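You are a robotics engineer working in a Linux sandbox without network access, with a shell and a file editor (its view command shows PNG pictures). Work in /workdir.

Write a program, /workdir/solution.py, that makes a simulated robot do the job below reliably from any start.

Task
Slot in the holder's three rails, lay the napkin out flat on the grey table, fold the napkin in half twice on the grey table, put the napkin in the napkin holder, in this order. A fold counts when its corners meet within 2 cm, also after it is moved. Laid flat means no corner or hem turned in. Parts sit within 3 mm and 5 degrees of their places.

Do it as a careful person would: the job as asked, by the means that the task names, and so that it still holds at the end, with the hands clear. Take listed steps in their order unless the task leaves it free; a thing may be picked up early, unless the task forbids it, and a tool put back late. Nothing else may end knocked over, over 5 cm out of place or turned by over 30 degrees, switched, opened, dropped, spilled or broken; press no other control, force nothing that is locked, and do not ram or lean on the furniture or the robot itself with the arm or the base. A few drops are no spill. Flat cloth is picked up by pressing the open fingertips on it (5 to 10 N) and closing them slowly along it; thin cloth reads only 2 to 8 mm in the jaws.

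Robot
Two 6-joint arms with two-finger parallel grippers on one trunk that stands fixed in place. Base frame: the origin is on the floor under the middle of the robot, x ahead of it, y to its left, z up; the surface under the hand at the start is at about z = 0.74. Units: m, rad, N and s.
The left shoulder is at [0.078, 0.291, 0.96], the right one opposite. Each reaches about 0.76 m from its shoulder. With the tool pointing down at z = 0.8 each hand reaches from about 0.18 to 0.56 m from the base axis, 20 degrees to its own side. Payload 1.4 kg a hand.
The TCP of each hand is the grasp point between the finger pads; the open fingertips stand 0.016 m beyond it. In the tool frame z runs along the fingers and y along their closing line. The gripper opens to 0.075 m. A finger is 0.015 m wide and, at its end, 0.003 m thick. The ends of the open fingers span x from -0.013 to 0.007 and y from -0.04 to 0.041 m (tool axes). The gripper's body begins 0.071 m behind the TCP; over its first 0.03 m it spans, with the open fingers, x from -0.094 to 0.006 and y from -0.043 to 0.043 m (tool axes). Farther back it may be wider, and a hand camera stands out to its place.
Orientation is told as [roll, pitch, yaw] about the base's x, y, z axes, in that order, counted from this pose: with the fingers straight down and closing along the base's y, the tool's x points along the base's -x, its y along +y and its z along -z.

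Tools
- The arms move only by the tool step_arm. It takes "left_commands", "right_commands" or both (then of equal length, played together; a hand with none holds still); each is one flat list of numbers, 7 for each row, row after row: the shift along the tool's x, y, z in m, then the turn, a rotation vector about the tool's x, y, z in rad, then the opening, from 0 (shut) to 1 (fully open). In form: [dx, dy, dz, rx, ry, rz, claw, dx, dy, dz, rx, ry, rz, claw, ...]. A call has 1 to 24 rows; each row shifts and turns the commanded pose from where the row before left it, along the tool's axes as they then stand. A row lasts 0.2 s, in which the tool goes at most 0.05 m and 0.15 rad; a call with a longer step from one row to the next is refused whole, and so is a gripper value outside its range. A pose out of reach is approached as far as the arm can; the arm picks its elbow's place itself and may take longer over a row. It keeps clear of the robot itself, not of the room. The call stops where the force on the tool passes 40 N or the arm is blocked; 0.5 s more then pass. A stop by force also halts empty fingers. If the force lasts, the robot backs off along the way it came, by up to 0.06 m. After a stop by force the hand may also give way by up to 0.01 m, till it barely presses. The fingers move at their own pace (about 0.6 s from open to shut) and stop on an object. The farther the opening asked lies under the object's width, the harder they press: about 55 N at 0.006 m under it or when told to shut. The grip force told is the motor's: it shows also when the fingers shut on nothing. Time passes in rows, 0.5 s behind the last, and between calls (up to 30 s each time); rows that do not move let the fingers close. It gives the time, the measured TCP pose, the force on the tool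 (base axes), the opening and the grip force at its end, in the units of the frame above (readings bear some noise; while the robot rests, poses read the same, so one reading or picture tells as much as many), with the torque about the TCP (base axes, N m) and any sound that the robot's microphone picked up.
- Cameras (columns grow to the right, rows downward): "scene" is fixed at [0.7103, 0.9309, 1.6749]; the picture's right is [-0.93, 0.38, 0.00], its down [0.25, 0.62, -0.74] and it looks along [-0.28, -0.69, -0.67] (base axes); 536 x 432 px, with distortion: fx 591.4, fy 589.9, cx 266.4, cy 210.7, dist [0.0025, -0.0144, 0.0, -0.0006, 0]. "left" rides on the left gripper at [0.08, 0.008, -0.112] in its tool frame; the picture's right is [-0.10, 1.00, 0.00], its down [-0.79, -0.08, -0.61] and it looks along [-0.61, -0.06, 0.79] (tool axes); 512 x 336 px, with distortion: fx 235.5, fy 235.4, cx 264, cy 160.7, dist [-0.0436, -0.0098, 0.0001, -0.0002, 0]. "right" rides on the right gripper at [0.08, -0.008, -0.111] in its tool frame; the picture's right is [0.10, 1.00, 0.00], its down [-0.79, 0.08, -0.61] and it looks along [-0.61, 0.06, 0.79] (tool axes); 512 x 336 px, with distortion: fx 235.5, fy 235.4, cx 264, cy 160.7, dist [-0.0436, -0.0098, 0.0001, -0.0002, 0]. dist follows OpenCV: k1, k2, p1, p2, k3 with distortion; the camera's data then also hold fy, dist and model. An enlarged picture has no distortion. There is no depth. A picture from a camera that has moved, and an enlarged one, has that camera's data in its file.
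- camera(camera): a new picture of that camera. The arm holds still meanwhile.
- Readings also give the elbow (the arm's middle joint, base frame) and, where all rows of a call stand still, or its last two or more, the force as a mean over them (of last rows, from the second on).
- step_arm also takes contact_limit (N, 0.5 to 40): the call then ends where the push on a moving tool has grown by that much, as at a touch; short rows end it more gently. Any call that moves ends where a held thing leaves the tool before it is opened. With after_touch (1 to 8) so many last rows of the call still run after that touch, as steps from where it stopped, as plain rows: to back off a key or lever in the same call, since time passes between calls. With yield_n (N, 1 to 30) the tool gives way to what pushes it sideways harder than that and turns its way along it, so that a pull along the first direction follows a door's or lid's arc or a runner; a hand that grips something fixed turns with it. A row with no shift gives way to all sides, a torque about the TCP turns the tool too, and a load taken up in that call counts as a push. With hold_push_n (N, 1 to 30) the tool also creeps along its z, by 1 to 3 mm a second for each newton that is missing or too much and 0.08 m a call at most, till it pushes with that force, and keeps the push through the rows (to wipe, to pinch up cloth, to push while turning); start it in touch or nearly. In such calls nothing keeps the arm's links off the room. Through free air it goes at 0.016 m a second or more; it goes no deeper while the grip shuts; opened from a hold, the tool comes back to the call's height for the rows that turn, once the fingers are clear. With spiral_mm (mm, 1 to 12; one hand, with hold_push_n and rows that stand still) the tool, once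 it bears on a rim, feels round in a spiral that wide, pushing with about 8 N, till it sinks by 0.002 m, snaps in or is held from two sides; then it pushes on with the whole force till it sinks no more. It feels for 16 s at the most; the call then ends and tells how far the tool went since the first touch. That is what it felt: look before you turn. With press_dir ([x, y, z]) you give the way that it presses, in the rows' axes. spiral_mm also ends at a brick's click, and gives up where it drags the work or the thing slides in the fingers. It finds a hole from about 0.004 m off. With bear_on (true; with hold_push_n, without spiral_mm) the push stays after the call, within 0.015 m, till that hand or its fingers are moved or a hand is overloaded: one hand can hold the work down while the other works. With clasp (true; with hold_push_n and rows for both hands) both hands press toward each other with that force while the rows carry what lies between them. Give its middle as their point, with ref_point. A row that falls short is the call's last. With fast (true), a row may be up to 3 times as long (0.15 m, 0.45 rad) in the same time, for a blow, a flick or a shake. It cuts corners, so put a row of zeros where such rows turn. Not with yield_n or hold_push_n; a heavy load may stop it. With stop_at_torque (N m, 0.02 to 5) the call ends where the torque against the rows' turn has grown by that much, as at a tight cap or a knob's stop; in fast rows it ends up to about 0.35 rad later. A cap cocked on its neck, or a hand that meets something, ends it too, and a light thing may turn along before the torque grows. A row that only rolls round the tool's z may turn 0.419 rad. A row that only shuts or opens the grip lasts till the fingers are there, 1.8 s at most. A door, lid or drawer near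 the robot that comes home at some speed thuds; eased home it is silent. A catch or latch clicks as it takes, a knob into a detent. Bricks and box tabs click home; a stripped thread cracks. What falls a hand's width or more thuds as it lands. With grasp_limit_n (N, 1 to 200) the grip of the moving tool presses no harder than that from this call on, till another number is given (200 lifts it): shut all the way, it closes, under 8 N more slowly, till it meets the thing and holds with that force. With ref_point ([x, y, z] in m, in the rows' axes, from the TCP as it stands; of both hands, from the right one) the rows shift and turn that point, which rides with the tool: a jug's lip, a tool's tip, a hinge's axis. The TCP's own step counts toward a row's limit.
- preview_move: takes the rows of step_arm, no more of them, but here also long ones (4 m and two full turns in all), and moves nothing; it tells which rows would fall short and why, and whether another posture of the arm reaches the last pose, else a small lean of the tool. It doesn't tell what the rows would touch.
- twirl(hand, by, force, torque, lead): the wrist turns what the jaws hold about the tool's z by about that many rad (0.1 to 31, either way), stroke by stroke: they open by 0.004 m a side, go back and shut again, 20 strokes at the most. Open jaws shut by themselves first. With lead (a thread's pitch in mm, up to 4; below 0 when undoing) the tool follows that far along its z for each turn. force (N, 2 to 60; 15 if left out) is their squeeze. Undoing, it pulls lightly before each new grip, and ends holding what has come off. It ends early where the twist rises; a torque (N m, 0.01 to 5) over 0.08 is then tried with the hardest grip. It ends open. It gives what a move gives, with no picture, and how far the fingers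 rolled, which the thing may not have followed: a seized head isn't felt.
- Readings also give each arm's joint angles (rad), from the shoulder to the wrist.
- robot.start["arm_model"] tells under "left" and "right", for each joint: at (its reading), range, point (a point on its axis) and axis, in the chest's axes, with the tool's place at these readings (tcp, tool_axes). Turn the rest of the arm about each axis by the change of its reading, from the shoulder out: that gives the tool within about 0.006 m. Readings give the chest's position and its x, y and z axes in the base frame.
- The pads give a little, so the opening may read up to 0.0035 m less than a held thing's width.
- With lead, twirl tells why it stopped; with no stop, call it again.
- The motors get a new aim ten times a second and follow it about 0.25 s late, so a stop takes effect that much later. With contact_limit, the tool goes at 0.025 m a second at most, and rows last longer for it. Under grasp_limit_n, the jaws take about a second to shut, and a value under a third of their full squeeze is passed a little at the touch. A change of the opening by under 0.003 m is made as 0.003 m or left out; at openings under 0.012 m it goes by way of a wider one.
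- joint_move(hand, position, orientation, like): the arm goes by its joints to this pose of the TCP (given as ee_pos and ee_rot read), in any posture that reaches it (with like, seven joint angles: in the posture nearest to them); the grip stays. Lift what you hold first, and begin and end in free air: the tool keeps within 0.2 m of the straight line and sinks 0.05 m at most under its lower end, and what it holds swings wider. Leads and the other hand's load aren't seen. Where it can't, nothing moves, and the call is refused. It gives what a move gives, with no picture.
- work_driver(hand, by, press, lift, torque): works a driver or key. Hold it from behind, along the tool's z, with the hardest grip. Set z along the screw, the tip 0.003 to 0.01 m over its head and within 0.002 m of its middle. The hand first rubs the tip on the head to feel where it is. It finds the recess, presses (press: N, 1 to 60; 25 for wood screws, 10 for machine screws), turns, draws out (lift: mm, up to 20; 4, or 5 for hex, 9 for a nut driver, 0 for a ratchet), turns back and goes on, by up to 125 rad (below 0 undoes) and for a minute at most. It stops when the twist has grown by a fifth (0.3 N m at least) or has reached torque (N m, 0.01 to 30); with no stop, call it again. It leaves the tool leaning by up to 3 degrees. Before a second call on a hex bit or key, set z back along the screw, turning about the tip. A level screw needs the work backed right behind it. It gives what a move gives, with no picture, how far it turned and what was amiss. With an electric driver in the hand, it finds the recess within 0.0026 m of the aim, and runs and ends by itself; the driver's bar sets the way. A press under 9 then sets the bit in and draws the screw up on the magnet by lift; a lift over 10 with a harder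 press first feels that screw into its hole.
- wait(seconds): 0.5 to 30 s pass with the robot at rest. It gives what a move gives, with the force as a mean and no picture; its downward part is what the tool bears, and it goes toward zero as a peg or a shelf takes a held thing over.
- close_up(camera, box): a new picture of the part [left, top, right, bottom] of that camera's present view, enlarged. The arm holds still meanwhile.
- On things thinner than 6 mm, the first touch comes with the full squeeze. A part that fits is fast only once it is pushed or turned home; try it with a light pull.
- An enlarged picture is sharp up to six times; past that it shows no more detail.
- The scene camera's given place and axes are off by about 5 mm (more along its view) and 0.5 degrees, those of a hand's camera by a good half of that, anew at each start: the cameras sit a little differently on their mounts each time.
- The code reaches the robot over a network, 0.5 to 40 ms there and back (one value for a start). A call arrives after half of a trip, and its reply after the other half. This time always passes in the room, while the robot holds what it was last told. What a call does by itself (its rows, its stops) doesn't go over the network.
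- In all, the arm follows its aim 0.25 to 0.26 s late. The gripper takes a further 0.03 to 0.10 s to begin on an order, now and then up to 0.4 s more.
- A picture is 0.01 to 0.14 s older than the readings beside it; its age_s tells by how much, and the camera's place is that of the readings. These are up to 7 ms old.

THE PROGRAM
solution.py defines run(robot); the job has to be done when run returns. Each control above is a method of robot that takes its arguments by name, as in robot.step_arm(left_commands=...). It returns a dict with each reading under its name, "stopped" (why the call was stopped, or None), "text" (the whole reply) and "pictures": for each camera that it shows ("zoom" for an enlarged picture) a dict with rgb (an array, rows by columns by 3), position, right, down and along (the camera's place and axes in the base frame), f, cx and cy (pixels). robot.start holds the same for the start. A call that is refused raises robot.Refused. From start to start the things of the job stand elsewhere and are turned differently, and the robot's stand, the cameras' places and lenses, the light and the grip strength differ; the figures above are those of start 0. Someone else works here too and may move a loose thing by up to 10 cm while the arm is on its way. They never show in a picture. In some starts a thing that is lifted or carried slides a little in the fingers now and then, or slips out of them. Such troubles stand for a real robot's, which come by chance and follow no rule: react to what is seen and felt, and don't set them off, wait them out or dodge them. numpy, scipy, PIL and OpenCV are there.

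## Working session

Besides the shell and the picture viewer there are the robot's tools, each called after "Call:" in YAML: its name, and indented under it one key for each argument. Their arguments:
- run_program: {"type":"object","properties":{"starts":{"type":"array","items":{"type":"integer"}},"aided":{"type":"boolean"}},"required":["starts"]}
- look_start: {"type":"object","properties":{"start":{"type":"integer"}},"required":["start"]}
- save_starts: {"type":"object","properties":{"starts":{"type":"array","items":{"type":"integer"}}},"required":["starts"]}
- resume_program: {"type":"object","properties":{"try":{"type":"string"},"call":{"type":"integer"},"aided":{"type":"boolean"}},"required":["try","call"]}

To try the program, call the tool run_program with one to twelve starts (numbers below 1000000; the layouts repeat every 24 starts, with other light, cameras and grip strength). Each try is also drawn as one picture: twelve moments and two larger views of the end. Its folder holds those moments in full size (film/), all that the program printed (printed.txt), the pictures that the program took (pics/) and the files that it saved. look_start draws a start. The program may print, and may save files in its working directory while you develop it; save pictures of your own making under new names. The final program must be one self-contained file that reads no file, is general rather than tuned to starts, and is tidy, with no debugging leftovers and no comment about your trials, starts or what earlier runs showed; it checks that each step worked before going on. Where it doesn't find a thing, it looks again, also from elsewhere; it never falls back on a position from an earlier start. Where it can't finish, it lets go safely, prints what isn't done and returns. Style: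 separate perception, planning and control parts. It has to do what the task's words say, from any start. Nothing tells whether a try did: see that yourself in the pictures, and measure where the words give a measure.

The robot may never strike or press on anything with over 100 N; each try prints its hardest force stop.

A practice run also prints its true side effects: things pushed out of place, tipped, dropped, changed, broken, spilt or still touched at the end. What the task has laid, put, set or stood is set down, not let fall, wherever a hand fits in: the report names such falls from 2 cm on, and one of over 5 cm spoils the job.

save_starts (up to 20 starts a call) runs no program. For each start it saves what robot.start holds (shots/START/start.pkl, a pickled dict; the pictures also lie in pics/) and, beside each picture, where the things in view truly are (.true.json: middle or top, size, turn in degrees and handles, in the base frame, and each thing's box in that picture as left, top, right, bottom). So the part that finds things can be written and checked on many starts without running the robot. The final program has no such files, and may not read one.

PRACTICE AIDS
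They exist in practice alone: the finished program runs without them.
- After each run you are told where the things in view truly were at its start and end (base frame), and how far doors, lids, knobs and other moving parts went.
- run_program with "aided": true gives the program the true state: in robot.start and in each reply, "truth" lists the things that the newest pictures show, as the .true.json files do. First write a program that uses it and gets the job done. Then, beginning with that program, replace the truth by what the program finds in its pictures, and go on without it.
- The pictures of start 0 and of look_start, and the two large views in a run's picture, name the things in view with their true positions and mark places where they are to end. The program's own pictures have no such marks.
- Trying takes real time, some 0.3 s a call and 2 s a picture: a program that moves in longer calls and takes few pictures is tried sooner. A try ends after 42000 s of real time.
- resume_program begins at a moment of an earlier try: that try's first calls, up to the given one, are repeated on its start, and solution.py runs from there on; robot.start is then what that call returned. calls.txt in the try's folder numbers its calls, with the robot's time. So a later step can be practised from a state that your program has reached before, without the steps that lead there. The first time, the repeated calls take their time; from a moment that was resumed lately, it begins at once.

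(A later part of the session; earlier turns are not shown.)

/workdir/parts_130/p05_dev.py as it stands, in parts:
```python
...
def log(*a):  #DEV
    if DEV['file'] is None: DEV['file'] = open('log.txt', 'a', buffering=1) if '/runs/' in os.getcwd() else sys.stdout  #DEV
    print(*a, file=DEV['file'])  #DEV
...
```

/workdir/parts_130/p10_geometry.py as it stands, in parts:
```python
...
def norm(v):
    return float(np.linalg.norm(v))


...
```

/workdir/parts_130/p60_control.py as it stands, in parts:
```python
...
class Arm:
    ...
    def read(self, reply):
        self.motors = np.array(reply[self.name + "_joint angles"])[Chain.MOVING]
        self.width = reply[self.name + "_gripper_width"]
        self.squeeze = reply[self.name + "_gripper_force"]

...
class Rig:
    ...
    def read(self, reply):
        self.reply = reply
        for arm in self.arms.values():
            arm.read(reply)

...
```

```bash
cd /workdir && cat parts/p45* parts/p34*; cat pv.py; grep -nE "pic .*(gap)|^GAP" runs/130_start385/log.txt
```

```text
# =============================================================================
# Planning: the folds
# =============================================================================

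HALF_SIDE = NAPKIN_SIDE / 2
AHEAD, LEFT = direction(0.0), direction(np.pi / 2)


def half_place(holder):
    """Where the halved napkin is to lie for both hands to reach its near end: x runs along it, y from its crease to its hems."""
    corner = [0.39, min(holder.p[1] - np.interp(holder.p[0], (0.45, 0.49), (0.205, 0.17)), 0.02), TABLE_Z]
    return flat_pose(corner, -0.55) @ Pose([HALF_SIDE, -HALF_SIDE / 2, 0.0])


class CreasePoses:
    """The poses of hands that hold the first crease, on its way from the pinched line to its place.

    The frames' x point at the hems. BITE is how far the cloth reaches up between the fingers."""

    BITE = 0.02

    def __init__(self, left, right, place):
        self.end = place @ flat_pose([0.0, -HALF_SIDE / 2, 0.0], np.pi / 2)
        self.line = flat_pose(at_height((left.tip + right.tip) / 2, TABLE_Z + 0.012), heading(left.tip - right.tip) - np.pi / 2)
        self.holds = {arm: self.line.inverse() @ tip_pose(at_height(arm.tip, (arm.goal @ FINGERTIP)[2]), arm.pose.R) for arm in (left, right)}

    def station(self, arm, back, height, tilt=0.5):
        """The hand so far before the end and so high, its fingers pointing at the hems by as near to tilt as they can."""
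        poses = [self.end @ Pose([self.BITE + back, 0.0, height], rot([0.0, -each, 0.0])) @ self.holds[arm]
                 for each in sorted(np.arange(-4, 12) * 0.1, key=lambda other: abs(other - tilt))]
        return next((pose for pose in poses if can_hold(arm, pose)), poses[0])

    def path(self, arm):
        """Up till both halves hang free, and then back and down so that they trail."""
        free = HALF_SIDE - 0.028
        top = self.station(arm, free + 0.12, free + 0.042)
        return ([arching(self.line @ self.holds[arm], top, part, up) for part, up in ((0.0, 0.35), (0.15, 0.7), (0.4, 1.0), (0.7, 1.0), (1.0, 1.0))],
                [self.station(arm, *where) for where in ((free - 0.03, free - 0.015), (0.012, 0.025), (-0.003, 0.012))])


def scoop_pose(lower_tip, way, roll, opening, lean=1.04):
    """A hand that points this way with one finger over the other, as flat as the table lets it.

    At no roll the camera is on its left, and roll takes it down."""
    axes = tool_axes(way - np.pi / 2 + roll, lean * direction(way))
    return tip_pose(np.asarray(lower_tip) + (opening / 2 + 0.002) * np.sign(axes[2, 1]) * axes[:, 1], axes)


class HemPoses:
    """The hands' poses for the second fold, in the frame of the halved napkin's near open corner.

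    The right hand takes the crease near its end and lifts it. The left one puts a finger under the raised hem,
    runs along it to the corner and takes both layers by their faces."""

    HOLD, GRIP = np.array([0.044, 0.026 - HALF_SIDE, 0.0]), np.array([0.03, -0.042, 0.012])

    @staticmethod
    def holding(tip, raised=0.0, opening=0.0):
        """The right hand at the crease; raised, from 0 to 1, tips the end of the crease up."""
        return scoop_pose(tip, np.pi / 2 + 0.15, -0.3 * raised, opening, 1.04 + 0.16 * raised)

    @staticmethod
    def tracing(tip, roll=0.0, opening=JAW_TRAVEL):
        """The left hand at the hem; roll keeps it clear of the other hand and of the stand."""
        return scoop_pose(tip, -0.5 - 0.15 * roll, roll, opening)


class HemTurn:
    """The way of the held hem in the second fold: up, away from the robot while the free half trails, and back over that half.

    corners has, for each hand, the frame of the lower corner that its own is to meet, and holds where its fingertip lies from its own.
    A station is x, height, pitch and the part of the way gone to those frames.
    slope is how much higher the left hand holds the hanging sheet."""

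    RISE = ((0.03, 0.1, 0.4, 0.0), (0.0, 0.22, 0.7, 0.4), (-0.11, 0.32, 0.7))
    RISE_AGAIN = ((0.03, 0.25, 0.7), RISE[-1])
    TRAIL = ((0.02, 0.275, 0.7), (0.12, 0.21, 0.6), (0.17, 0.16, 0.5), (0.13, 0.12, 0.4))
    OVER, LANDED = (0.08, 0.065, 0.1), (0.037, 0.012, 0.0)
    DEPTH = 0.036

    def __init__(self, frames, holds):
        self.holds, self.slope = holds, 0.015
        frame = next(frame for arm, frame in frames.items() if arm.side < 0)
        sides = {arm: Pose([0.0, (frame.inverse() @ arm.goal @ FINGERTIP)[1] - hold[1], frames[arm].p[2] - frame.p[2]]) for arm, hold in holds.items()}
        self.begins = {arm: frame @ side for arm, side in sides.items()}
        self.planned = {arm: flat_pose(frame.p + [0.02, -0.015, 0.0], -0.3) @ side for arm, side in sides.items()}
        self.corners = dict(self.planned)

    @property
    def place(self):
        one, other = self.corners.values()
        middle = one.toward(other, 0.5)
        return middle @ flat_pose([HALF_SIDE / 2, 0.0, TABLE_Z - middle.p[2]], np.pi)

    def aim(self, seen):
        """Moves the frames to where the corners were seen. One that was not seen goes with the other."""
        log('  lower', {a.name: None if s is None else (s[:2] * 1000).round() for a, s in seen.items()})  #DEV
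        found = [shift for shift in seen.values() if shift is not None]
        mean = np.mean(found or [np.zeros(3)], axis=0)
        for arm, shift in seen.items():
            self.corners[arm] @= Pose(mean if shift is None else mean + np.clip(shift - mean, -0.015 * AHEAD, 0.015 * AHEAD))

    def pose(self, arm, x, height, pitch, part=1.0, opening=0.0):
        """A hand that holds the hem from its side; pitch points the cloth down."""
        own, other = self.corners[arm], next(corner for each, corner in self.corners.items() if each is not arm)
        depth, y, _ = self.holds[arm]
        height += arm.side * np.interp(height, (0.1, 0.2), (0.0, self.slope / 2))
        tip = [x + (own.inverse() @ other.p)[0] * abs(y) / HALF_SIDE, y, height] + (depth - self.DEPTH) * rot(2 * pitch * LEFT) @ AHEAD
        hand = (HemPoses.tracing if arm.side > 0 else HemPoses.holding)(tip, 0.0, opening)
        return self.begins[arm].toward(own, part) @ hand.turned(pitch * LEFT, tip)

    def leaving(self, arm, aside, opening):
        return self.pose(arm, self.LANDED[0] - aside / 8, 0.012, 0.0, 1.0, opening).shifted(aside * arm.side * self.corners[arm].R[:, 1])


def outer_corner(view, frame, side, height, reach, slants=(0.8,)):
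    """Where in this frame the cloth's corner lies that points to -x and to this side along y. None if none shows within reach.

    It is the mean of the outermost points in the directions with these slants, which lies between the corners of two layers."""
    rows, columns = np.nonzero(ndimage.binary_opening(view.purple > 0.14, np.ones((3, 3))))
    pixels = np.c_[columns, rows]
    points = view.on_level(pixels, frame.p[2] + height)
    local = frame.inverse() @ points

    def outermost(among, slant):
        return among[np.argsort(local[among, 0] - slant * side * local[among, 1])[:5]]

    near = np.flatnonzero((np.abs(local[:, :2]) < reach + 0.04).all(axis=1) & ((points - view.pose.p) @ view.pose.R[:, 2] > 0))
    tip = outermost(near, 0.8)
    if len(near) < 300 or not view.shows(pixels[tip], 3).all() or np.abs(local[tip, :2]).max() > reach:
        return None
    near = near[np.linalg.norm(local[near] - local[tip[0]], axis=1) < 0.03]
    return at_height(np.mean([local[outermost(near, slant)] for slant in slants], axis=(0, 1)), 0.0)


def layer_corners(view, frame):
    """Where in this frame, whose x points out of a folded napkin's corner, the corners of its layers show. None if they don't.

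    The top layer's comes first: it ends where a wedge no longer fits between the edges' shadows. The others are tips of the outline."""
    chart = Chart((-0.075, -0.055), (0.035, 0.055), 0.00025)
    pixels = view.project(frame @ chart.points(0.001))
    shown = view.shows(pixels, 4)
    parts = ndimage.label(ndimage.binary_opening(view.sample(view.purple, pixels) > 0.14, np.ones((5, 5))))[0]
    cloth = ndimage.binary_fill_holes(parts == 1 + np.bincount(parts.ravel(), minlength=2)[1:].argmax())
    inner = ndimage.binary_erosion(cloth & shown, iterations=6)
    if inner.sum() < 5000:
        return None
    shade = np.log(view.rgb.sum(axis=2, dtype=np.float32) + 10)
    steep = view.sample(ndimage.gaussian_gradient_magnitude(shade - cv2.GaussianBlur(shade, (0, 0), 4.0), 1.5), pixels)
    edges = np.clip(steep / np.median(steep[inner]) - 3.0, 0, 1)
    wedge = cv2.fillConvexPoly(np.zeros((141, 61), np.float32), np.array([[30, 140], [0, 70], [0, 0], [60, 0], [60, 70]]), 1.0)
    clear = np.argwhere(inner & (cv2.filter2D(np.maximum(edges, ~cloth) * shown, -1, wedge, anchor=(30, 140)) < 25))
    reach = (cloth * np.arange(len(cloth))[:, None]).max(axis=0)
    tips = [(reach[column], column) for column in signal.find_peaks(reach, prominence=4)[0] if shown[reach[column], column]]
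    DEBUG['stack'] = (edges * cloth, cloth, clear, tips)  #DEV
    if len(clear) == 0 or not tips:
        return None
    top = view.on_level(pixels[tuple(clear[-1])], frame.p[2] + 0.006)
    return np.vstack([frame.inverse() @ top, chart.point(tips, 0.001)])


def widest_gap(corners):
    return np.linalg.norm(corners[:, None] - corners, axis=-1).max()


def ends_short(view, frame):
    """Whether a lower layer ends too far short of the hems, seen from low down at the open side, which runs along this frame's x.

    The gaps between the layers taper off along that side. Only at a layer's end does a shadow stop all at once."""
    chart = Chart((-0.075, 0.0), (0.03, 0.015), 0.00025)
    pixels = view.project(frame @ chart.points(0.002))
    cloth = ndimage.binary_opening((view.sample(view.purple, pixels) > 0.14) & view.shows(pixels, 10), np.ones((5, 5)))
    shade = view.sample(np.log(view.rgb.sum(axis=2, dtype=np.float32) + 30), pixels)
    along, across = (ndimage.gaussian_filter(shade, 1.5, order=order) for order in ((1, 0), (0, 1)))
    steps = ndimage.uniform_filter((-along - 0.7 * np.abs(across)).clip(0) * np.roll(cloth, 5, axis=0), (6, 14), mode="constant")
    short = (np.nonzero(cloth)[0].max(initial=0) - np.arange(len(cloth))) * chart.cell
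    DEBUG['step'] = steps[(short > CORNERS_MEET) & (short < 0.045)].max(initial=0)  #DEV
    return (steps[(short > CORNERS_MEET) & (short < 0.045)] > 0.03).any()
from lib import *
ims=[]
for a in sys.argv[2:]:
    run,ns=a.split(':')
    for n in ns.split(','):
        d=pickle.load(open(glob.glob(f'runs/{run}*/rec/{int(n):03d}.pkl')[0],'rb')); im=cv2.imdecode(d['pic']['rgb'],1)
        im=cv2.resize(im,(512,336),interpolation=cv2.INTER_CUBIC); text(im,f'{run} {n} {d["cam"]} {d["tag"]}'); ims.append(im)
grid(ims,'view/a.png',int(sys.argv[1]))
239:GAPS1 xy gaps [ 21. 141. 153. 159. 167. 225.]
358:GAPS1 xy gaps [ 38. 137. 313. 315. 323. 339.]
469:GAPS1 xy gaps [126. 204. 249. 254. 289. 306.]
600:GAPS1 xy gaps [174. 248. 301. 303. 320. 407.]
649:GAPS1 xy gaps [267. 295. 301. 326. 417. 424.]
706:GAPS1 xy gaps [223. 298. 301. 328. 405. 408.]
758:GAPS1 xy gaps [221. 302. 304. 332. 406. 413.]
818:GAPS1 xy gaps [281. 291. 297. 300. 411. 416.]
868:GAPS1 xy gaps [283. 288. 306. 332. 425. 429.]
915:GAPS1 xy gaps [254. 295. 315. 322. 409. 428.]
970:GAPS1 xy gaps [308. 315. 323. 335. 440. 466.]
1034:GAPS1 xy gaps [189. 211. 298. 319. 338. 394.]
1083:GAPS1 xy gaps [293. 302. 326. 334. 419. 466.]
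1117:GAPS1 xy gaps [287. 304. 331. 336. 419. 467.]
1145:GAPS1 xy gaps [301. 302. 327. 334. 430. 462.]
1178:GAPS1 xy gaps [300. 300. 325. 333. 432. 457.]
1231:GAPS1 xy gaps [278. 301. 304. 331. 406. 451.]
1254:GAPS1 xy gaps [295. 296. 320. 323. 416. 455.]
1302:GAPS1 xy gaps [326. 326. 328. 329. 462. 464.]
1366:  pic 168 scene w-gap
1367:GAP f 17 true 13
1368:  pic 169 scene w-gap
1369:GAP f 6 true 24
1431:  pic 182 left w-gap
1432:  pic 183 left s-gap
1433:GAP l 27 true 9
1448:  pic 187 left w-gap
1449:  pic 188 left s-gap
1450:GAP l 27 true 18
1466:  pic 192 left w-gap
1467:  pic 193 left s-gap
1468:GAP l 24 true 17
1491:  pic 199 left w-gap
1492:  pic 200 left s-gap
1493:GAP l 24 true 14
1508:  pic 204 left w-gap
1509:  pic 205 left s-gap
1510:GAP l 27 true 15
1521:GAPS1 xy gaps [12. 15. 61. 70. 76. 85.]
```

```bash
cd /workdir && for r in 384 385 386 389 390; do echo $r; grep -E "pic .*left s-gap|^GAP l|^HEM at0.12|hang " runs/130_start$r/log.txt | cut -c1-170; done; python pv.py 3 130_start385:183,188,193,200,205,169
```

```text
384
NAPKIN z-hang open 0.23 top 1.099 [[601, -36, 1000], [557, -252, 1068], [609, -181, 904], [583, 42, 1055]] sides [ 97. 231. 186. 271.]
NAPKIN z-hang open 0.17 top 1.116 [[596, -60, 1015], [528, -256, 944], [599, -203, 938], [582, 28, 1065]] sides [102. 219.  89. 264.]
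NAPKIN z-hang open 0.17 top 1.099 [[559, -264, 1051], [558, -133, 879], [565, 60, 1055], [543, -76, 1002]] sides [195. 216. 261. 148.]
NAPKIN z-hang open 0.12 top 1.087 [[563, -238, 803], [588, -256, 1041], [568, 14, 1050], [543, -1, 913]] sides [262. 240. 271. 140.]
NAPKIN z-hang open 0.09 top 1.074 [[560, -267, 1023], [562, 15, 1025], [561, 21, 787], [578, -272, 809]] sides [215. 282. 238. 294.]
  hang [0.0303 0.0096 0.    ] 0.015
HEM at0.12 0.0022 0.0018 [[25, -34, 3], [109, 3, 137], [109, 3, 140], [55, -36, 7], [116, -45, 125], [134, -122, 111]]
  pic 135 left s-gap
GAP l 35 true 30
  hang [ 0.0166 -0.0097  0.    ] 0.015
HEM at0.12 0.0022 0.0018 [[26, -29, 7], [111, 3, 137], [111, 3, 140], [53, -32, 10], [117, -44, 124], [134, -123, 108]]
  pic 140 left s-gap
GAP l 32 true 27
  hang [ 0.0206 -0.0061  0.    ] 0.015
HEM at0.12 0.0022 0.0018 [[23, -29, 6], [112, 4, 137], [112, 5, 140], [40, -26, 10], [118, -43, 124], [134, -121, 109]]
  pic 145 left s-gap
GAP l 6 true 19
  pic 146 left s-gap
  pic 155 left s-gap
385
NAPKIN z-hang open 0.17 top 1.095 [[601, 9, 992], [587, -165, 807], [545, -283, 1022], [548, -152, 961]] sides [172. 254. 249. 145.]
NAPKIN z-hang open 0.12 top 1.091 [[565, 16, 983], [593, -300, 1044], [547, -224, 800], [565, -27, 902]] sides [ 92. 323. 260. 223.]
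NAPKIN z-hang open 0.19 top 1.104 [[540, 55, 1033], [574, -55, 895], [612, -213, 1042], [529, -181, 922]] sides [261. 180. 219. 149.]
NAPKIN z-hang open 0.13 top 1.099 [[538, 20, 1024], [588, -230, 1038], [539, -204, 798], [616, -22, 848]] sides [197. 255. 246. 204.]
NAPKIN z-hang open 0.23 top 1.099 [[556, 45, 1086], [595, -179, 867], [603, -318, 1042], [484, -157, 992]] sides [234. 316. 224. 206.]
NAPKIN z-hang open 0.12 top 1.095 [[556, 31, 1089], [596, -282, 1039], [554, -299, 792], [567, 9, 810]] sides [280. 319. 251. 309.]
NAPKIN z-hang open 0.14 top 1.085 [[572, -249, 1023], [572, -237, 791], [584, -28, 803], [553, 38, 1068]] sides [291. 232. 210. 275.]
NAPKIN z-hang open 0.11 top 1.088 [[569, -292, 1042], [571, 28, 1049], [580, 33, 811], [543, -273, 815]] sides [229. 320. 238. 308.]
  hang [0.0165 0.005  0.    ] 0.015
HEM at0.12 0.002 0.0017 [[108, -2, 138], [123, 2, 131], [52, -50, 0], [43, -52, 0], [121, -42, 122], [136, -135, 113]]
  pic 183 left s-gap
GAP l 27 true 9
  hang [0.0106 0.0073 0.    ] 0.015
HEM at0.12 0.002 0.0017 [[108, -2, 137], [122, 3, 130], [56, -50, 0], [42, -62, 1], [120, -42, 121], [136, -137, 112]]
  pic 188 left s-gap
GAP l 27 true 18
  hang [0.0106 0.0091 0.    ] 0.015
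HEM at0.12 0.002 0.0017 [[109, -3, 139], [123, 2, 131], [56, -49, 0], [44, -61, 1], [122, -42, 121], [135, -136, 111]]
  pic 193 left s-gap
GAP l 24 true 17
  hang [0.0115 0.012  0.    ] 0.015
  hang [0.0132 0.001  0.    ] 0.008375352986353874
HEM at0.12 0.002 0.0017 [[108, -2, 138], [121, 1, 130], [56, -57, 0], [47, -69, 1], [120, -42, 122], [136, -137, 113]]
  pic 200 left s-gap
GAP l 24 true 14
  hang [ 0.0079 -0.0008  0.    ] 0.008375352986353874
HEM at0.12 0.002 0.0017 [[109, -3, 139], [121, 1, 130], [57, -59, 0], [47, -71, 1], [121, -43, 122], [138, -137, 111]]
  pic 205 left s-gap
GAP l 27 true 15
386
NAPKIN z-hang open 0.18 top 1.112 [[612, -165, 1017], [585, -205, 1061], [562, 21, 1064], [541, -261, 1086]] sides [138.  65. 227. 284.]
NAPKIN z-hang open 0.13 top 1.099 [[560, 80, 1044], [584, -171, 886], [568, -279, 1034], [568, -115, 906]] sides [239. 298. 184. 208.]
NAPKIN z-hang open 0.13 top 1.093 [[558, 41, 1054], [599, -278, 1055], [572, -252, 808], [520, -6, 866]] sides [197. 322. 250. 258.]
  hang [0.0206 0.0204 0.    ] 0.015
  hang [0.034  0.0102 0.    ] 0.0037783350165511344
HEM at0.12 0.002 0.0018 [[110, 1, 143], [22, -59, -1], [32, -39, -1], [114, 1, 140], [119, -45, 123], [133, -138, 111]]
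  pic 134 left s-gap
GAP l 22 true 22
  hang [0.0315 0.0034 0.    ] 0.0037783350165511344
HEM at0.12 0.002 0.0018 [[109, 1, 143], [23, -56, -1], [33, -39, -1], [113, 1, 140], [119, -43, 124], [134, -138, 111]]
  pic 139 left s-gap
GAP l 18 true 19
  hang [0.0337 0.009  0.    ] 0.0037783350165511344
HEM at0.12 0.002 0.0018 [[110, 2, 143], [25, -65, -1], [39, -42, -1], [114, 1, 140], [121, -43, 124], [135, -138, 112]]
  pic 144 left s-gap
GAP l 26 true 26
  hang [0.0367 0.007  0.    ] 0.0037783350165511344
HEM at0.12 0.002 0.0018 [[111, 0, 144], [29, -55, -1], [38, -42, -1], [115, -1, 141], [121, -45, 124], [136, -138, 112]]
  pic 149 left s-gap
GAP l 16 true 16
  pic 150 left s-gap
  pic 159 left s-gap
NAPKIN z-hang open 0.22 top 1.103 [[509, -131, 925], [581, -322, 1044], [581, -162, 856], [546, 77, 1049]] sides [245. 236. 247. 309.]
NAPKIN z-hang open 0.1 top 1.092 [[621, -21, 871], [581, -228, 820], [596, -276, 1045], [553, 48, 1050]] sides [204. 217. 231. 327.]
389
NAPKIN z-hang open 0.14 top 1.081 [[555, 51, 1041], [566, -122, 827], [531, -275, 949], [546, -187, 938]] sides [259. 275. 199.  90.]
NAPKIN z-hang open 0.11 top 1.082 [[559, 26, 1034], [594, -275, 1050], [587, -252, 797], [564, -13, 863]] sides [175. 303. 254. 249.]
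  hang [0.0306 0.014  0.    ] 0.015
  hang [0.0346 0.009  0.    ] 0.007308422286772018
HEM at0.12 0.0022 0.0019 [[42, -68, 0], [102, -1, 134], [100, 0, 137], [31, -92, 0], [121, -46, 125], [134, -134, 111]]
  pic 119 left s-gap
GAP l 26 true 26
  hang [ 0.0336 -0.0116  0.    ] 0.007308422286772018
HEM at0.12 0.0022 0.0019 [[38, -69, 0], [101, -1, 134], [99, 0, 137], [30, -87, 0], [120, -45, 125], [135, -134, 111]]
  pic 124 left s-gap
GAP l 19 true 19
  hang [ 0.0387 -0.0161  0.    ] 0.007308422286772018
  hang [0.0369 0.002  0.    ] 0.016178941941328608
HEM at0.12 0.0022 0.0019 [[39, -48, 0], [101, -1, 135], [99, 1, 138], [28, -67, 0], [120, -46, 125], [134, -134, 111]]
  pic 131 left s-gap
GAP l 22 true 22
  hang [0.0325 0.0115 0.    ] 0.016178941941328608
HEM at0.12 0.0022 0.0019 [[31, -45, 0], [103, 0, 138], [101, 0, 141], [19, -68, 0], [120, -46, 128], [135, -135, 110]]
  pic 136 left s-gap
GAP l 25 true 25
  hang [0.0273 0.0087 0.    ] 0.016178941941328608
HEM at0.12 0.0022 0.0019 [[35, -42, 0], [101, 0, 138], [99, 1, 140], [23, -61, 0], [120, -45, 128], [134, -134, 110]]
  pic 141 left s-gap
GAP l 22 true 23
NAPKIN z-hang open 0.18 top 1.088 [[603, -284, 1006], [574, -162, 893], [573, 39, 1064], [535, -232, 891]] sides [143. 169. 264. 324.]
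NAPKIN z-hang open 0.08 top 1.091 [[570, -333, 805], [577, -271, 1060], [577, 7, 1067], [566, -23, 756]] sides [314. 263. 278. 313.]
  hang [0.0273 0.0048 0.    ] 0.015
HEM at0.12 0.0022 0.0019 [[23, -42, 4], [17, -62, 7], [108, 0, 141], [110, 1, 134], [120, -45, 126], [134, -136, 110]]
  pic 196 left s-gap
GAP l 24 true 21
  hang [0.0132 0.0061 0.    ] 0.015
HEM at0.12 0.0022 0.0019 [[24, -45, 3], [18, -59, 8], [107, 1, 142], [111, 2, 135], [120, -45, 126], [135, -135, 110]]
  pic 201 left s-gap
GAP l 19 true 16
  hang [0.0211 0.0014 0.    ] 0.015
HEM at0.12 0.0022 0.0019 [[22, -45, 3], [18, -56, 8], [109, -1, 144], [112, 0, 137], [121, -46, 127], [135, -135, 110]]
  pic 206 left s-gap
GAP l 16 true 12
  pic 207 left s-gap
  pic 216 left s-gap
390
NAPKIN z-hang open 0.17 top 1.088 [[514, -26, 1066], [565, -225, 838], [528, -436, 1065], [509, -304, 907]] sides [320. 307. 312. 207.]
NAPKIN z-hang open 0.09 top 1.078 [[514, -59, 1063], [515, -384, 1026], [514, -420, 799], [526, -120, 765]] sides [304. 327. 230. 302.]
NAPKIN z-hang open 0.1 top 1.091 [[515, -52, 1051], [510, -346, 1086], [537, -391, 866], [534, -67, 855]] sides [197. 296. 226. 324.]
NAPKIN z-hang open 0.12 top 1.081 [[531, -60, 822], [503, -373, 828], [534, -395, 1052], [531, -87, 1020]] sides [200. 314. 227. 310.]
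  hang [ 0.0201 -0.0303  0.    ] 0.015
  hang [ 0.0131 -0.0016  0.    ] 0.03165393016394931
HEM at0.12 0.0021 0.002 [[106, 3, 134], [64, -23, -2], [34, -38, -2], [105, 1, 132], [120, -42, 123], [131, -120, 110]]
  pic 120 left s-gap
GAP l 33 true 33
  hang [0.0076 0.0088 0.    ] 0.03165393016394931
HEM at0.12 0.0021 0.002 [[107, 3, 134], [65, -26, -2], [39, -37, -2], [106, 0, 132], [121, -43, 122], [134, -119, 107]]
  pic 125 left s-gap
GAP l 29 true 29
  hang [0.0028 0.0043 0.    ] 0.03165393016394931
HEM at0.12 0.0021 0.002 [[107, 2, 134], [63, -29, -2], [40, -37, -2], [107, -1, 132], [121, -44, 122], [134, -120, 107]]
  pic 130 left s-gap
GAP l 25 true 25
  hang [0.0052 0.0051 0.    ] 0.03165393016394931
HEM at0.12 0.0021 0.002 [[108, 1, 136], [60, -29, -2], [43, -33, -2], [107, -1, 133], [122, -44, 123], [134, -119, 107]]
  pic 135 left s-gap
GAP l 18 true 19
  hang [-0.0006  0.0003  0.    ] 0.03165393016394931
HEM at0.12 0.0021 0.002 [[107, -1, 137], [64, -28, -2], [42, -37, -2], [107, -1, 134], [121, -45, 124], [138, -120, 108]]
  pic 140 left s-gap
GAP l 25 true 24
NAPKIN z-hang open 0.22 top 1.096 [[565, -360, 1049], [572, -207, 882], [514, -42, 1044], [472, -207, 910]] sides [227. 227. 238. 217.]
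NAPKIN z-hang open 0.13 top 1.096 [[498, -345, 810], [557, -344, 1039], [516, -71, 1041], [493, -95, 878]] sides [259. 236. 276. 166.]
NAPKIN z-hang open 0.12 top 1.085 [[529, -388, 1067], [525, -376, 809], [514, -60, 805], [523, -62, 1043]] sides [327. 258. 316. 238.]
```

View /workdir/view/a.png

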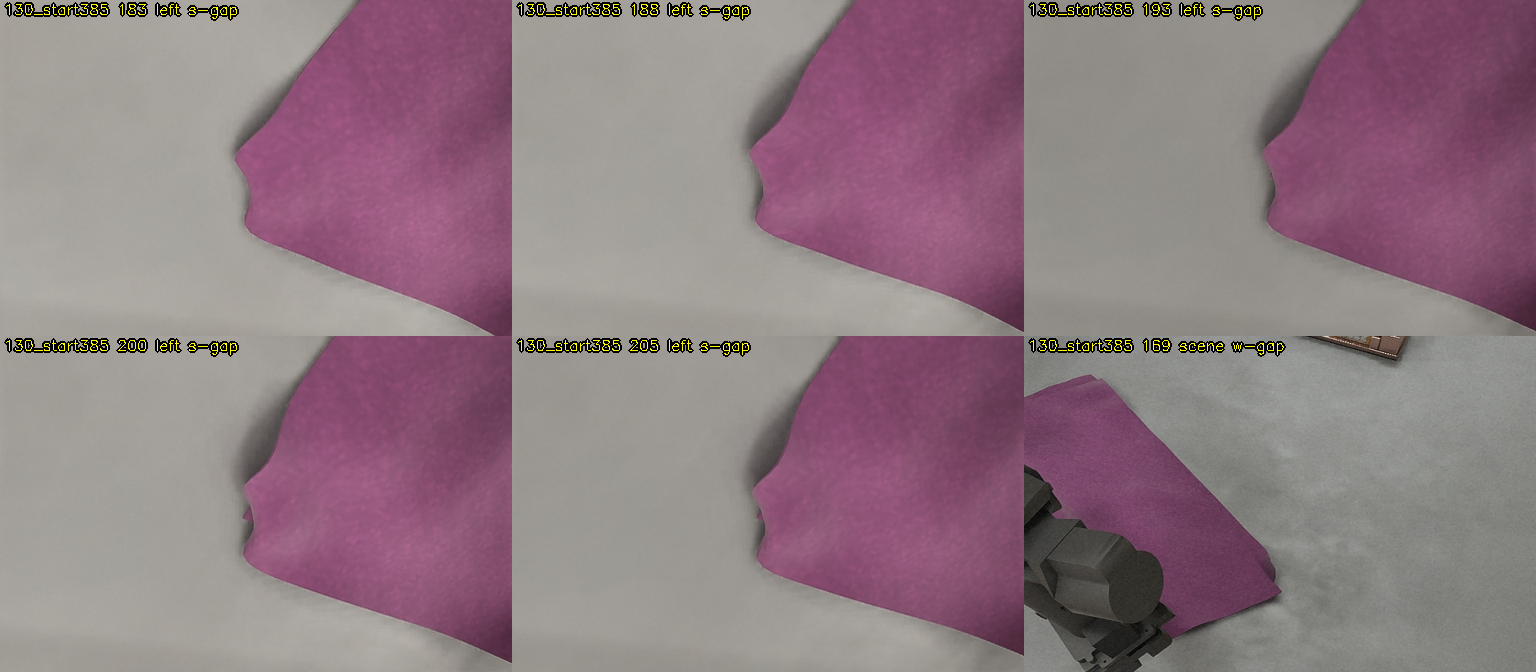

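```bash
cd /workdir && cat > t110.py <<'E'
import glob,re,ast,numpy as np
g=lambda s:np.array(ast.literal_eval(re.search(r'\[\[.*\]\]',s)[0]),float)
for run in sorted(glob.glob('runs/1[123][0-9]_*')):
    if int(run[5:8])<120: continue
    try: T=open(run+'/log.txt').read()
    except: continue
    for part in T.split('\nFLAT\n')[1:]:
        L=part.splitlines(); pi=[l for l in L if l.startswith('NAPKIN z-pinched')]
        if not pi: continue
        f=g(pi[0]); o=np.argsort(f[:,1]); R=sorted(o[:2],key=lambda k:f[k,0]); Lf=sorted(o[2:],key=lambda k:f[k,0]); ids=[Lf[1],Lf[0],R[0],R[1]]
        sc=[i for i,l in enumerate(L) if l.startswith('  scooped')]
        if not sc: continue
        out=[]
        i0=max(i for i in range(sc[0]) if L[i].startswith('NAPKIN check4'))
        for l in L[i0:]:
            if l.startswith(('AREA','PUT')): break
            if l.startswith('  scooped'): out.append('w'+l.split()[1][4:])
            if l.startswith(('NAPKIN z-under','NAPKIN z-tow','NAPKIN z-laid','NAPKIN z-inside')) or l is L[i0]:
                c=g(l)[ids]; e=np.c_[-c[:,1],-c[:,0],c[:,2]]; e-=[e[:,0].max(),e[:,1].max(),e[:,2].min()]
                out.append(l.split()[1][2:5]+f"{np.linalg.norm(c[:,None]-c,axis=-1).max():.0f}"+(str(e.astype(int).tolist()).replace(' ','').replace('],[',' ').strip('[]').join('()') if l.split()[1] in('check4','z-inside','z-under') else ''))
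        print(run[5:8],run[14:],*out)
E
python t110.py; grep -nE "pic .*(under|z-laid|z-inside|holder)" runs/130_start386/log.txt runs/130_start392/log.txt | cut -d: -f1,3- | sed 's/runs.//; s/.log.txt//'
```

```text
122 224 eck12(-2,-5,8 -1,0,2 0,-7,1 -9,0,0) und11(-2,-4,8 -1,0,2 0,-6,1 -9,0,0) w31 tow12 lai10 ins10(-6,-2,8 -1,0,2 0,-6,1 -4,-2,0)
122 230 eck11(-7,-3,3 0,-4,2 -2,-1,1 -10,0,0) und11(-8,-2,3 0,-3,2 -2,-1,1 -10,0,0) w3 tow10 lai6 ins6(-5,-1,3 0,-2,2 -1,0,1 -6,-1,0)
122 232 eck17(-6,-6,1 -6,-3,0 0,0,0 -11,-13,0) und25(-12,-11,5 -8,-4,0 0,0,0 -12,-22,1) w25 tow59 lai204 ins205(-193,-13,0 -190,-4,0 -181,0,0 0,-76,28)
122 234 eck11(-2,-3,7 -6,0,7 0,-3,0 -10,-1,0) und10(-2,-3,7 -6,0,8 0,-3,0 -9,-1,0) w23 tow11 lai11 ins11(-8,0,8 -3,0,9 0,-1,0 -8,-1,0)
122 236 eck14(-9,-5,11 0,-6,2 0,-5,0 -8,0,0) und13(-9,-4,10 -1,-6,2 0,-5,0 -8,0,0) w28 tow12 lai9 ins9(-8,0,5 0,-2,6 -1,-1,0 -6,0,0)
122 238 eck117(-26,-5,2 -86,-106,1 0,-106,0 -36,0,0) und114(-21,-13,3 -84,-103,1 0,-106,0 -41,0,2) w31 tow124 lai110 ins110(-29,-9,4 -75,-105,1 0,-99,16 -46,0,0)
123 241 eck20(0,-10,1 -7,-9,1 -8,-3,0 -17,0,0) und20(0,-10,1 -7,-8,1 -8,-2,0 -17,0,0) w und21(0,-10,1 -8,-8,1 -9,-3,0 -18,0,0) w22 tow18 lai6 ins6(0,-2,5 -2,-5,2 -3,-1,1 -3,0,0)
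123 243 eck22(0,0,0 -5,-2,0 -1,-10,0 -21,-1,0) und22(0,0,0 -5,-2,0 -1,-10,0 -21,-1,0) w25 tow22 lai18 ins18(-13,0,3 -5,-7,0 0,-12,0 -8,-10,0)
123 245 eck30(-14,-9,7 0,-5,6 0,-29,0 -2,0,6) und31(-15,-8,8 0,-5,5 -1,-30,0 -2,0,6) w25 tow31 lai25 ins25(-22,-6,6 -10,-3,3 0,-16,0 -15,0,3)
123 249 eck13(-5,-12,5 -1,-12,4 0,-3,8 -5,0,0) und13(-5,-12,5 -1,-11,4 0,-3,8 -5,0,0) w27 tow16 lai14 ins14(-3,-12,5 0,-10,4 -5,-2,9 -7,0,0)
123 251 eck31(-1,-2,6 0,-6,4 -4,0,1 -30,-11,0) und31(-1,-2,5 0,-6,4 -4,0,1 -30,-12,0) w26 tow30 lai11 ins12(-3,0,5 0,-4,5 -5,-1,0 -10,-1,0)
123 257 eck24(0,-7,14 -6,-5,1 -7,-4,0 -18,0,0) und23(0,-7,14 -5,-6,1 -5,-5,0 -17,0,0) w und23(0,-7,15 -4,-6,2 -5,-5,1 -16,0,0) w25 tow24 lai14 ins14(-3,0,13 -1,-3,5 0,-1,2 -8,0,0)
123 263 eck13(-2,-6,2 0,-8,0 -2,-4,0 -10,0,0) und13(-2,-6,2 0,-7,0 -2,-3,0 -11,0,0) w29 tow17 lai31 ins32(0,-15,0 -2,-14,0 -22,-1,1 -28,0,0)
123 263 eck21(-1,0,0 0,-3,0 -11,-1,0 -21,0,0) und22(-1,-2,0 0,-5,0 -11,-2,0 -21,0,0) w32 tow28 lai34 ins34(-2,-4,0 0,-6,0 -26,0,1 -33,0,0)
128 321 eck24(0,-10,17 -6,-3,15 -17,-13,0 -2,0,0) und22(0,-8,15 -6,-2,12 -16,-13,0 -1,0,0) w23 tow30 lai27 ins28(0,-7,17 -5,-3,14 -21,-14,0 -5,0,0)
128 323 eck13(-1,-9,2 -3,-9,1 0,-9,0 -9,0,0) und13(-1,-9,2 -3,-9,1 0,-9,0 -9,0,0) w28 tow13 lai13 ins13(-4,0,2 0,-2,1 -4,-2,0 -13,-1,0)
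128 332 eck10(-5,-9,2 0,-7,0 -6,-1,1 -7,0,0) und11(-5,-8,2 0,-7,0 -7,-1,1 -8,0,0) w26 tow13 lai12 ins12(-5,-7,2 0,-7,0 -10,0,1 -8,0,1)
130 384 eck28(-20,-1,1 -26,0,0 0,-9,1 -12,-1,1) und30(-18,-2,2 -29,0,0 0,-8,0 -13,-1,0) w22 lai17 ins17(-5,0,2 -17,0,0 0,-2,3 -1,-1,2)
130 386 eck15(-9,-9,2 -4,-11,1 0,-13,1 -8,0,0) und16(-9,-9,3 -4,-11,1 0,-14,1 -8,0,0) w und15(-10,-8,3 -3,-11,1 0,-13,1 -7,0,0) w24 lai28 ins27(-27,-2,2 -19,-3,2 -12,-7,2 0,0,0)
130 387 eck12(-3,-10,2 -4,-6,1 0,-2,0 -10,0,0) und12(-3,-10,1 -4,-6,1 0,-3,0 -10,0,0) w31 lai6 ins6(-2,-5,3 0,-3,2 0,0,1 -5,-1,0)
130 391 eck14(-14,-6,3 -8,-3,1 -2,0,0 0,-8,0) und14(-14,-7,3 -8,-3,1 -2,0,0 0,-8,0) w24 lai10 ins10(-3,-9,3 -2,-5,2 -1,0,0 0,-5,0)
130 392 eck13(-1,-6,1 0,-4,0 -13,-3,1 -11,0,0) und17(-2,-7,1 0,-5,0 -17,-3,1 -15,0,0) w24 lai23 ins23(-7,-4,5 0,-3,0 -23,-2,1 -21,0,0)
130 393 eck14(-9,-1,4 -12,0,1 0,-6,2 -13,-1,0) und14(-9,-1,4 -11,0,1 0,-6,1 -13,-1,0) w27 lai9 ins9(-6,0,3 -6,-1,1 0,-3,1 -9,-3,0)
130 395 eck13(-2,-4,12 -3,-4,1 0,-5,0 -1,0,0) und11(-1,-3,11 -3,-4,1 0,-5,0 -1,0,0) w27 lai13 ins12(-2,-2,12 -3,-1,1 -4,-4,1 0,0,0)
130_start386:  pic 116 scene z-laid
130_start386:  pic 167 left under
130_start386:  pic 168 scene z-under
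130_start386:  pic 169 left under
130_start386:  pic 174 left under
130_start386:  pic 175 scene z-under
130_start386:  pic 176 scene z-laid
130_start386:  pic 177 left z-laid
130_start386:  pic 178 scene z-inside
130_start386:  pic 179 left w-holder-top
130_start386:  pic 180 left s-holder-top
130_start392:  pic 80 scene z-laid
130_start392:  pic 114 left under
130_start392:  pic 115 scene z-under
130_start392:  pic 116 scene z-laid
130_start392:  pic 117 left z-laid
130_start392:  pic 118 scene z-inside
130_start392:  pic 119 left w-holder-top
130_start392:  pic 120 left s-holder-top
```

```bash
cd /workdir && grep -HE "^(HALT|ERROR)" runs/1[0-3][0-9]_*/log.txt | cut -c1-160; grep -lE "Traceback" runs/1[1-3][0-9]_*/printed.txt; python st.py '1[23]*' | awk '{n=$1+0; if (n%24==10 || n%24==7) print}' | cut -c1-520; ls runs/130_start393 runs/130_start393/pics | head -30; df -h /workdir | tail -1
```

```text
runs/111_start145/log.txt:HALT the napkin does not lie folded in the holder
runs/111_start151/log.txt:HALT the napkin was not found
runs/111_start154/log.txt:HALT the rails are not all slotted in
runs/112_start158/log.txt:HALT there is no room to stand a rail on the table
runs/112_start159/log.txt:HALT the rails are not all slotted in
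runs/112_start162/log.txt:HALT a rail no longer shows in its slot
runs/118_start190/log.txt:ERROR Traceback (most recent call last):
runs/122_start226/log.txt:HALT a rail was not found
runs/123_start250/printed.txt
199:  >.34 | U:-0.0 cb a1 TOW !other >.29 | U:-0.0 c1 a12 >.8 | COMB >.98 | FLAT@650 pinchLR FOLD1 True m30 m30 FOLD2 False >.27 | U:-0.0 cc a2 TOW !other >.29 | U:-0.0 cnone TOW >.24 | U:0.0 c- TAKE TOW >.25 | U:-0.0 TAKE >.25 | U:-0.0 cnone TOW >.24 | U:-0.3 c0 a0d >.28 | U:-0.0 watchdog [1995]
226:  HALT a rail was not found [207]
247:  >.34 | U:- c1 TAKE TOW >.44 | U:- c0 a01 !other >.32 | U:- U:a c2 a2 TOW >.29 | U:- U:0 c2 a23 !other >.35 | U:a cc a2b >.73 | COMB >.98 | >.98 | COMB >.97 | FLAT@1983 pinchLR FOLD1 True m5 FOLD2 True >.28 | SLIDE >.27 | SLIDE >.27 | >.27 | PUT False >.27 | U:- c2 a21 !other >.47 | U:- c2 a21 !other >.43 | U:a c2 a21 !other >.6 | COMB >.94 | >.96 | COMB >.96 | FLAT@3529 pinchLR FOLD1 True m35 m31 m31 FOLD2 False >.27 | U:- U:2 watchdog [4478]
250:  >.33 | U:d c1 a1 TOW >.26 | U:- cnone TOW >.23 | U:- U:b c- a2 TOW >.26 | U:b cc a2 TOW >.26 | U:0 U:- cnone TOW >.22 | U:- ca a13 >.28 | U:b U:0 c2 a23 !other >.75 | COMB >.96 | >.93 | COMB >.98 | >.87 | COMB >.94 | >.9 | COMB >.96 | FLAT@2922 pinchLR FOLD1 True [3139]
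runs/130_start393:
calls.txt
ck_flat_258.pkl
ck_half_295.pkl
ck_quarter_376.pkl
ck_rails.pkl
ck_round_147.pkl
ck_round_221.pkl
film
film.png
log.txt
pics
printed.txt
rec
solution.py

runs/130_start393/pics:
000_left.json
000_left.png
000_right.json
000_right.png
000_scene.json
000_scene.png
002_scene.json
002_scene.png
003_left.json
003_left.png
004_right.json
004_right.png
009_right.json
/dev/vda        252G   21G   61G  26% /Traceback (most recent call last):
  File "/workdir/st.py", line 4, in <module>
    for l in open(d+'/log.txt'):
             ~~~~^^^^^^^^^^^^^^
FileNotFoundError: [Errno 2] No such file or directory: 'runs/126_start264/log.txt'
```

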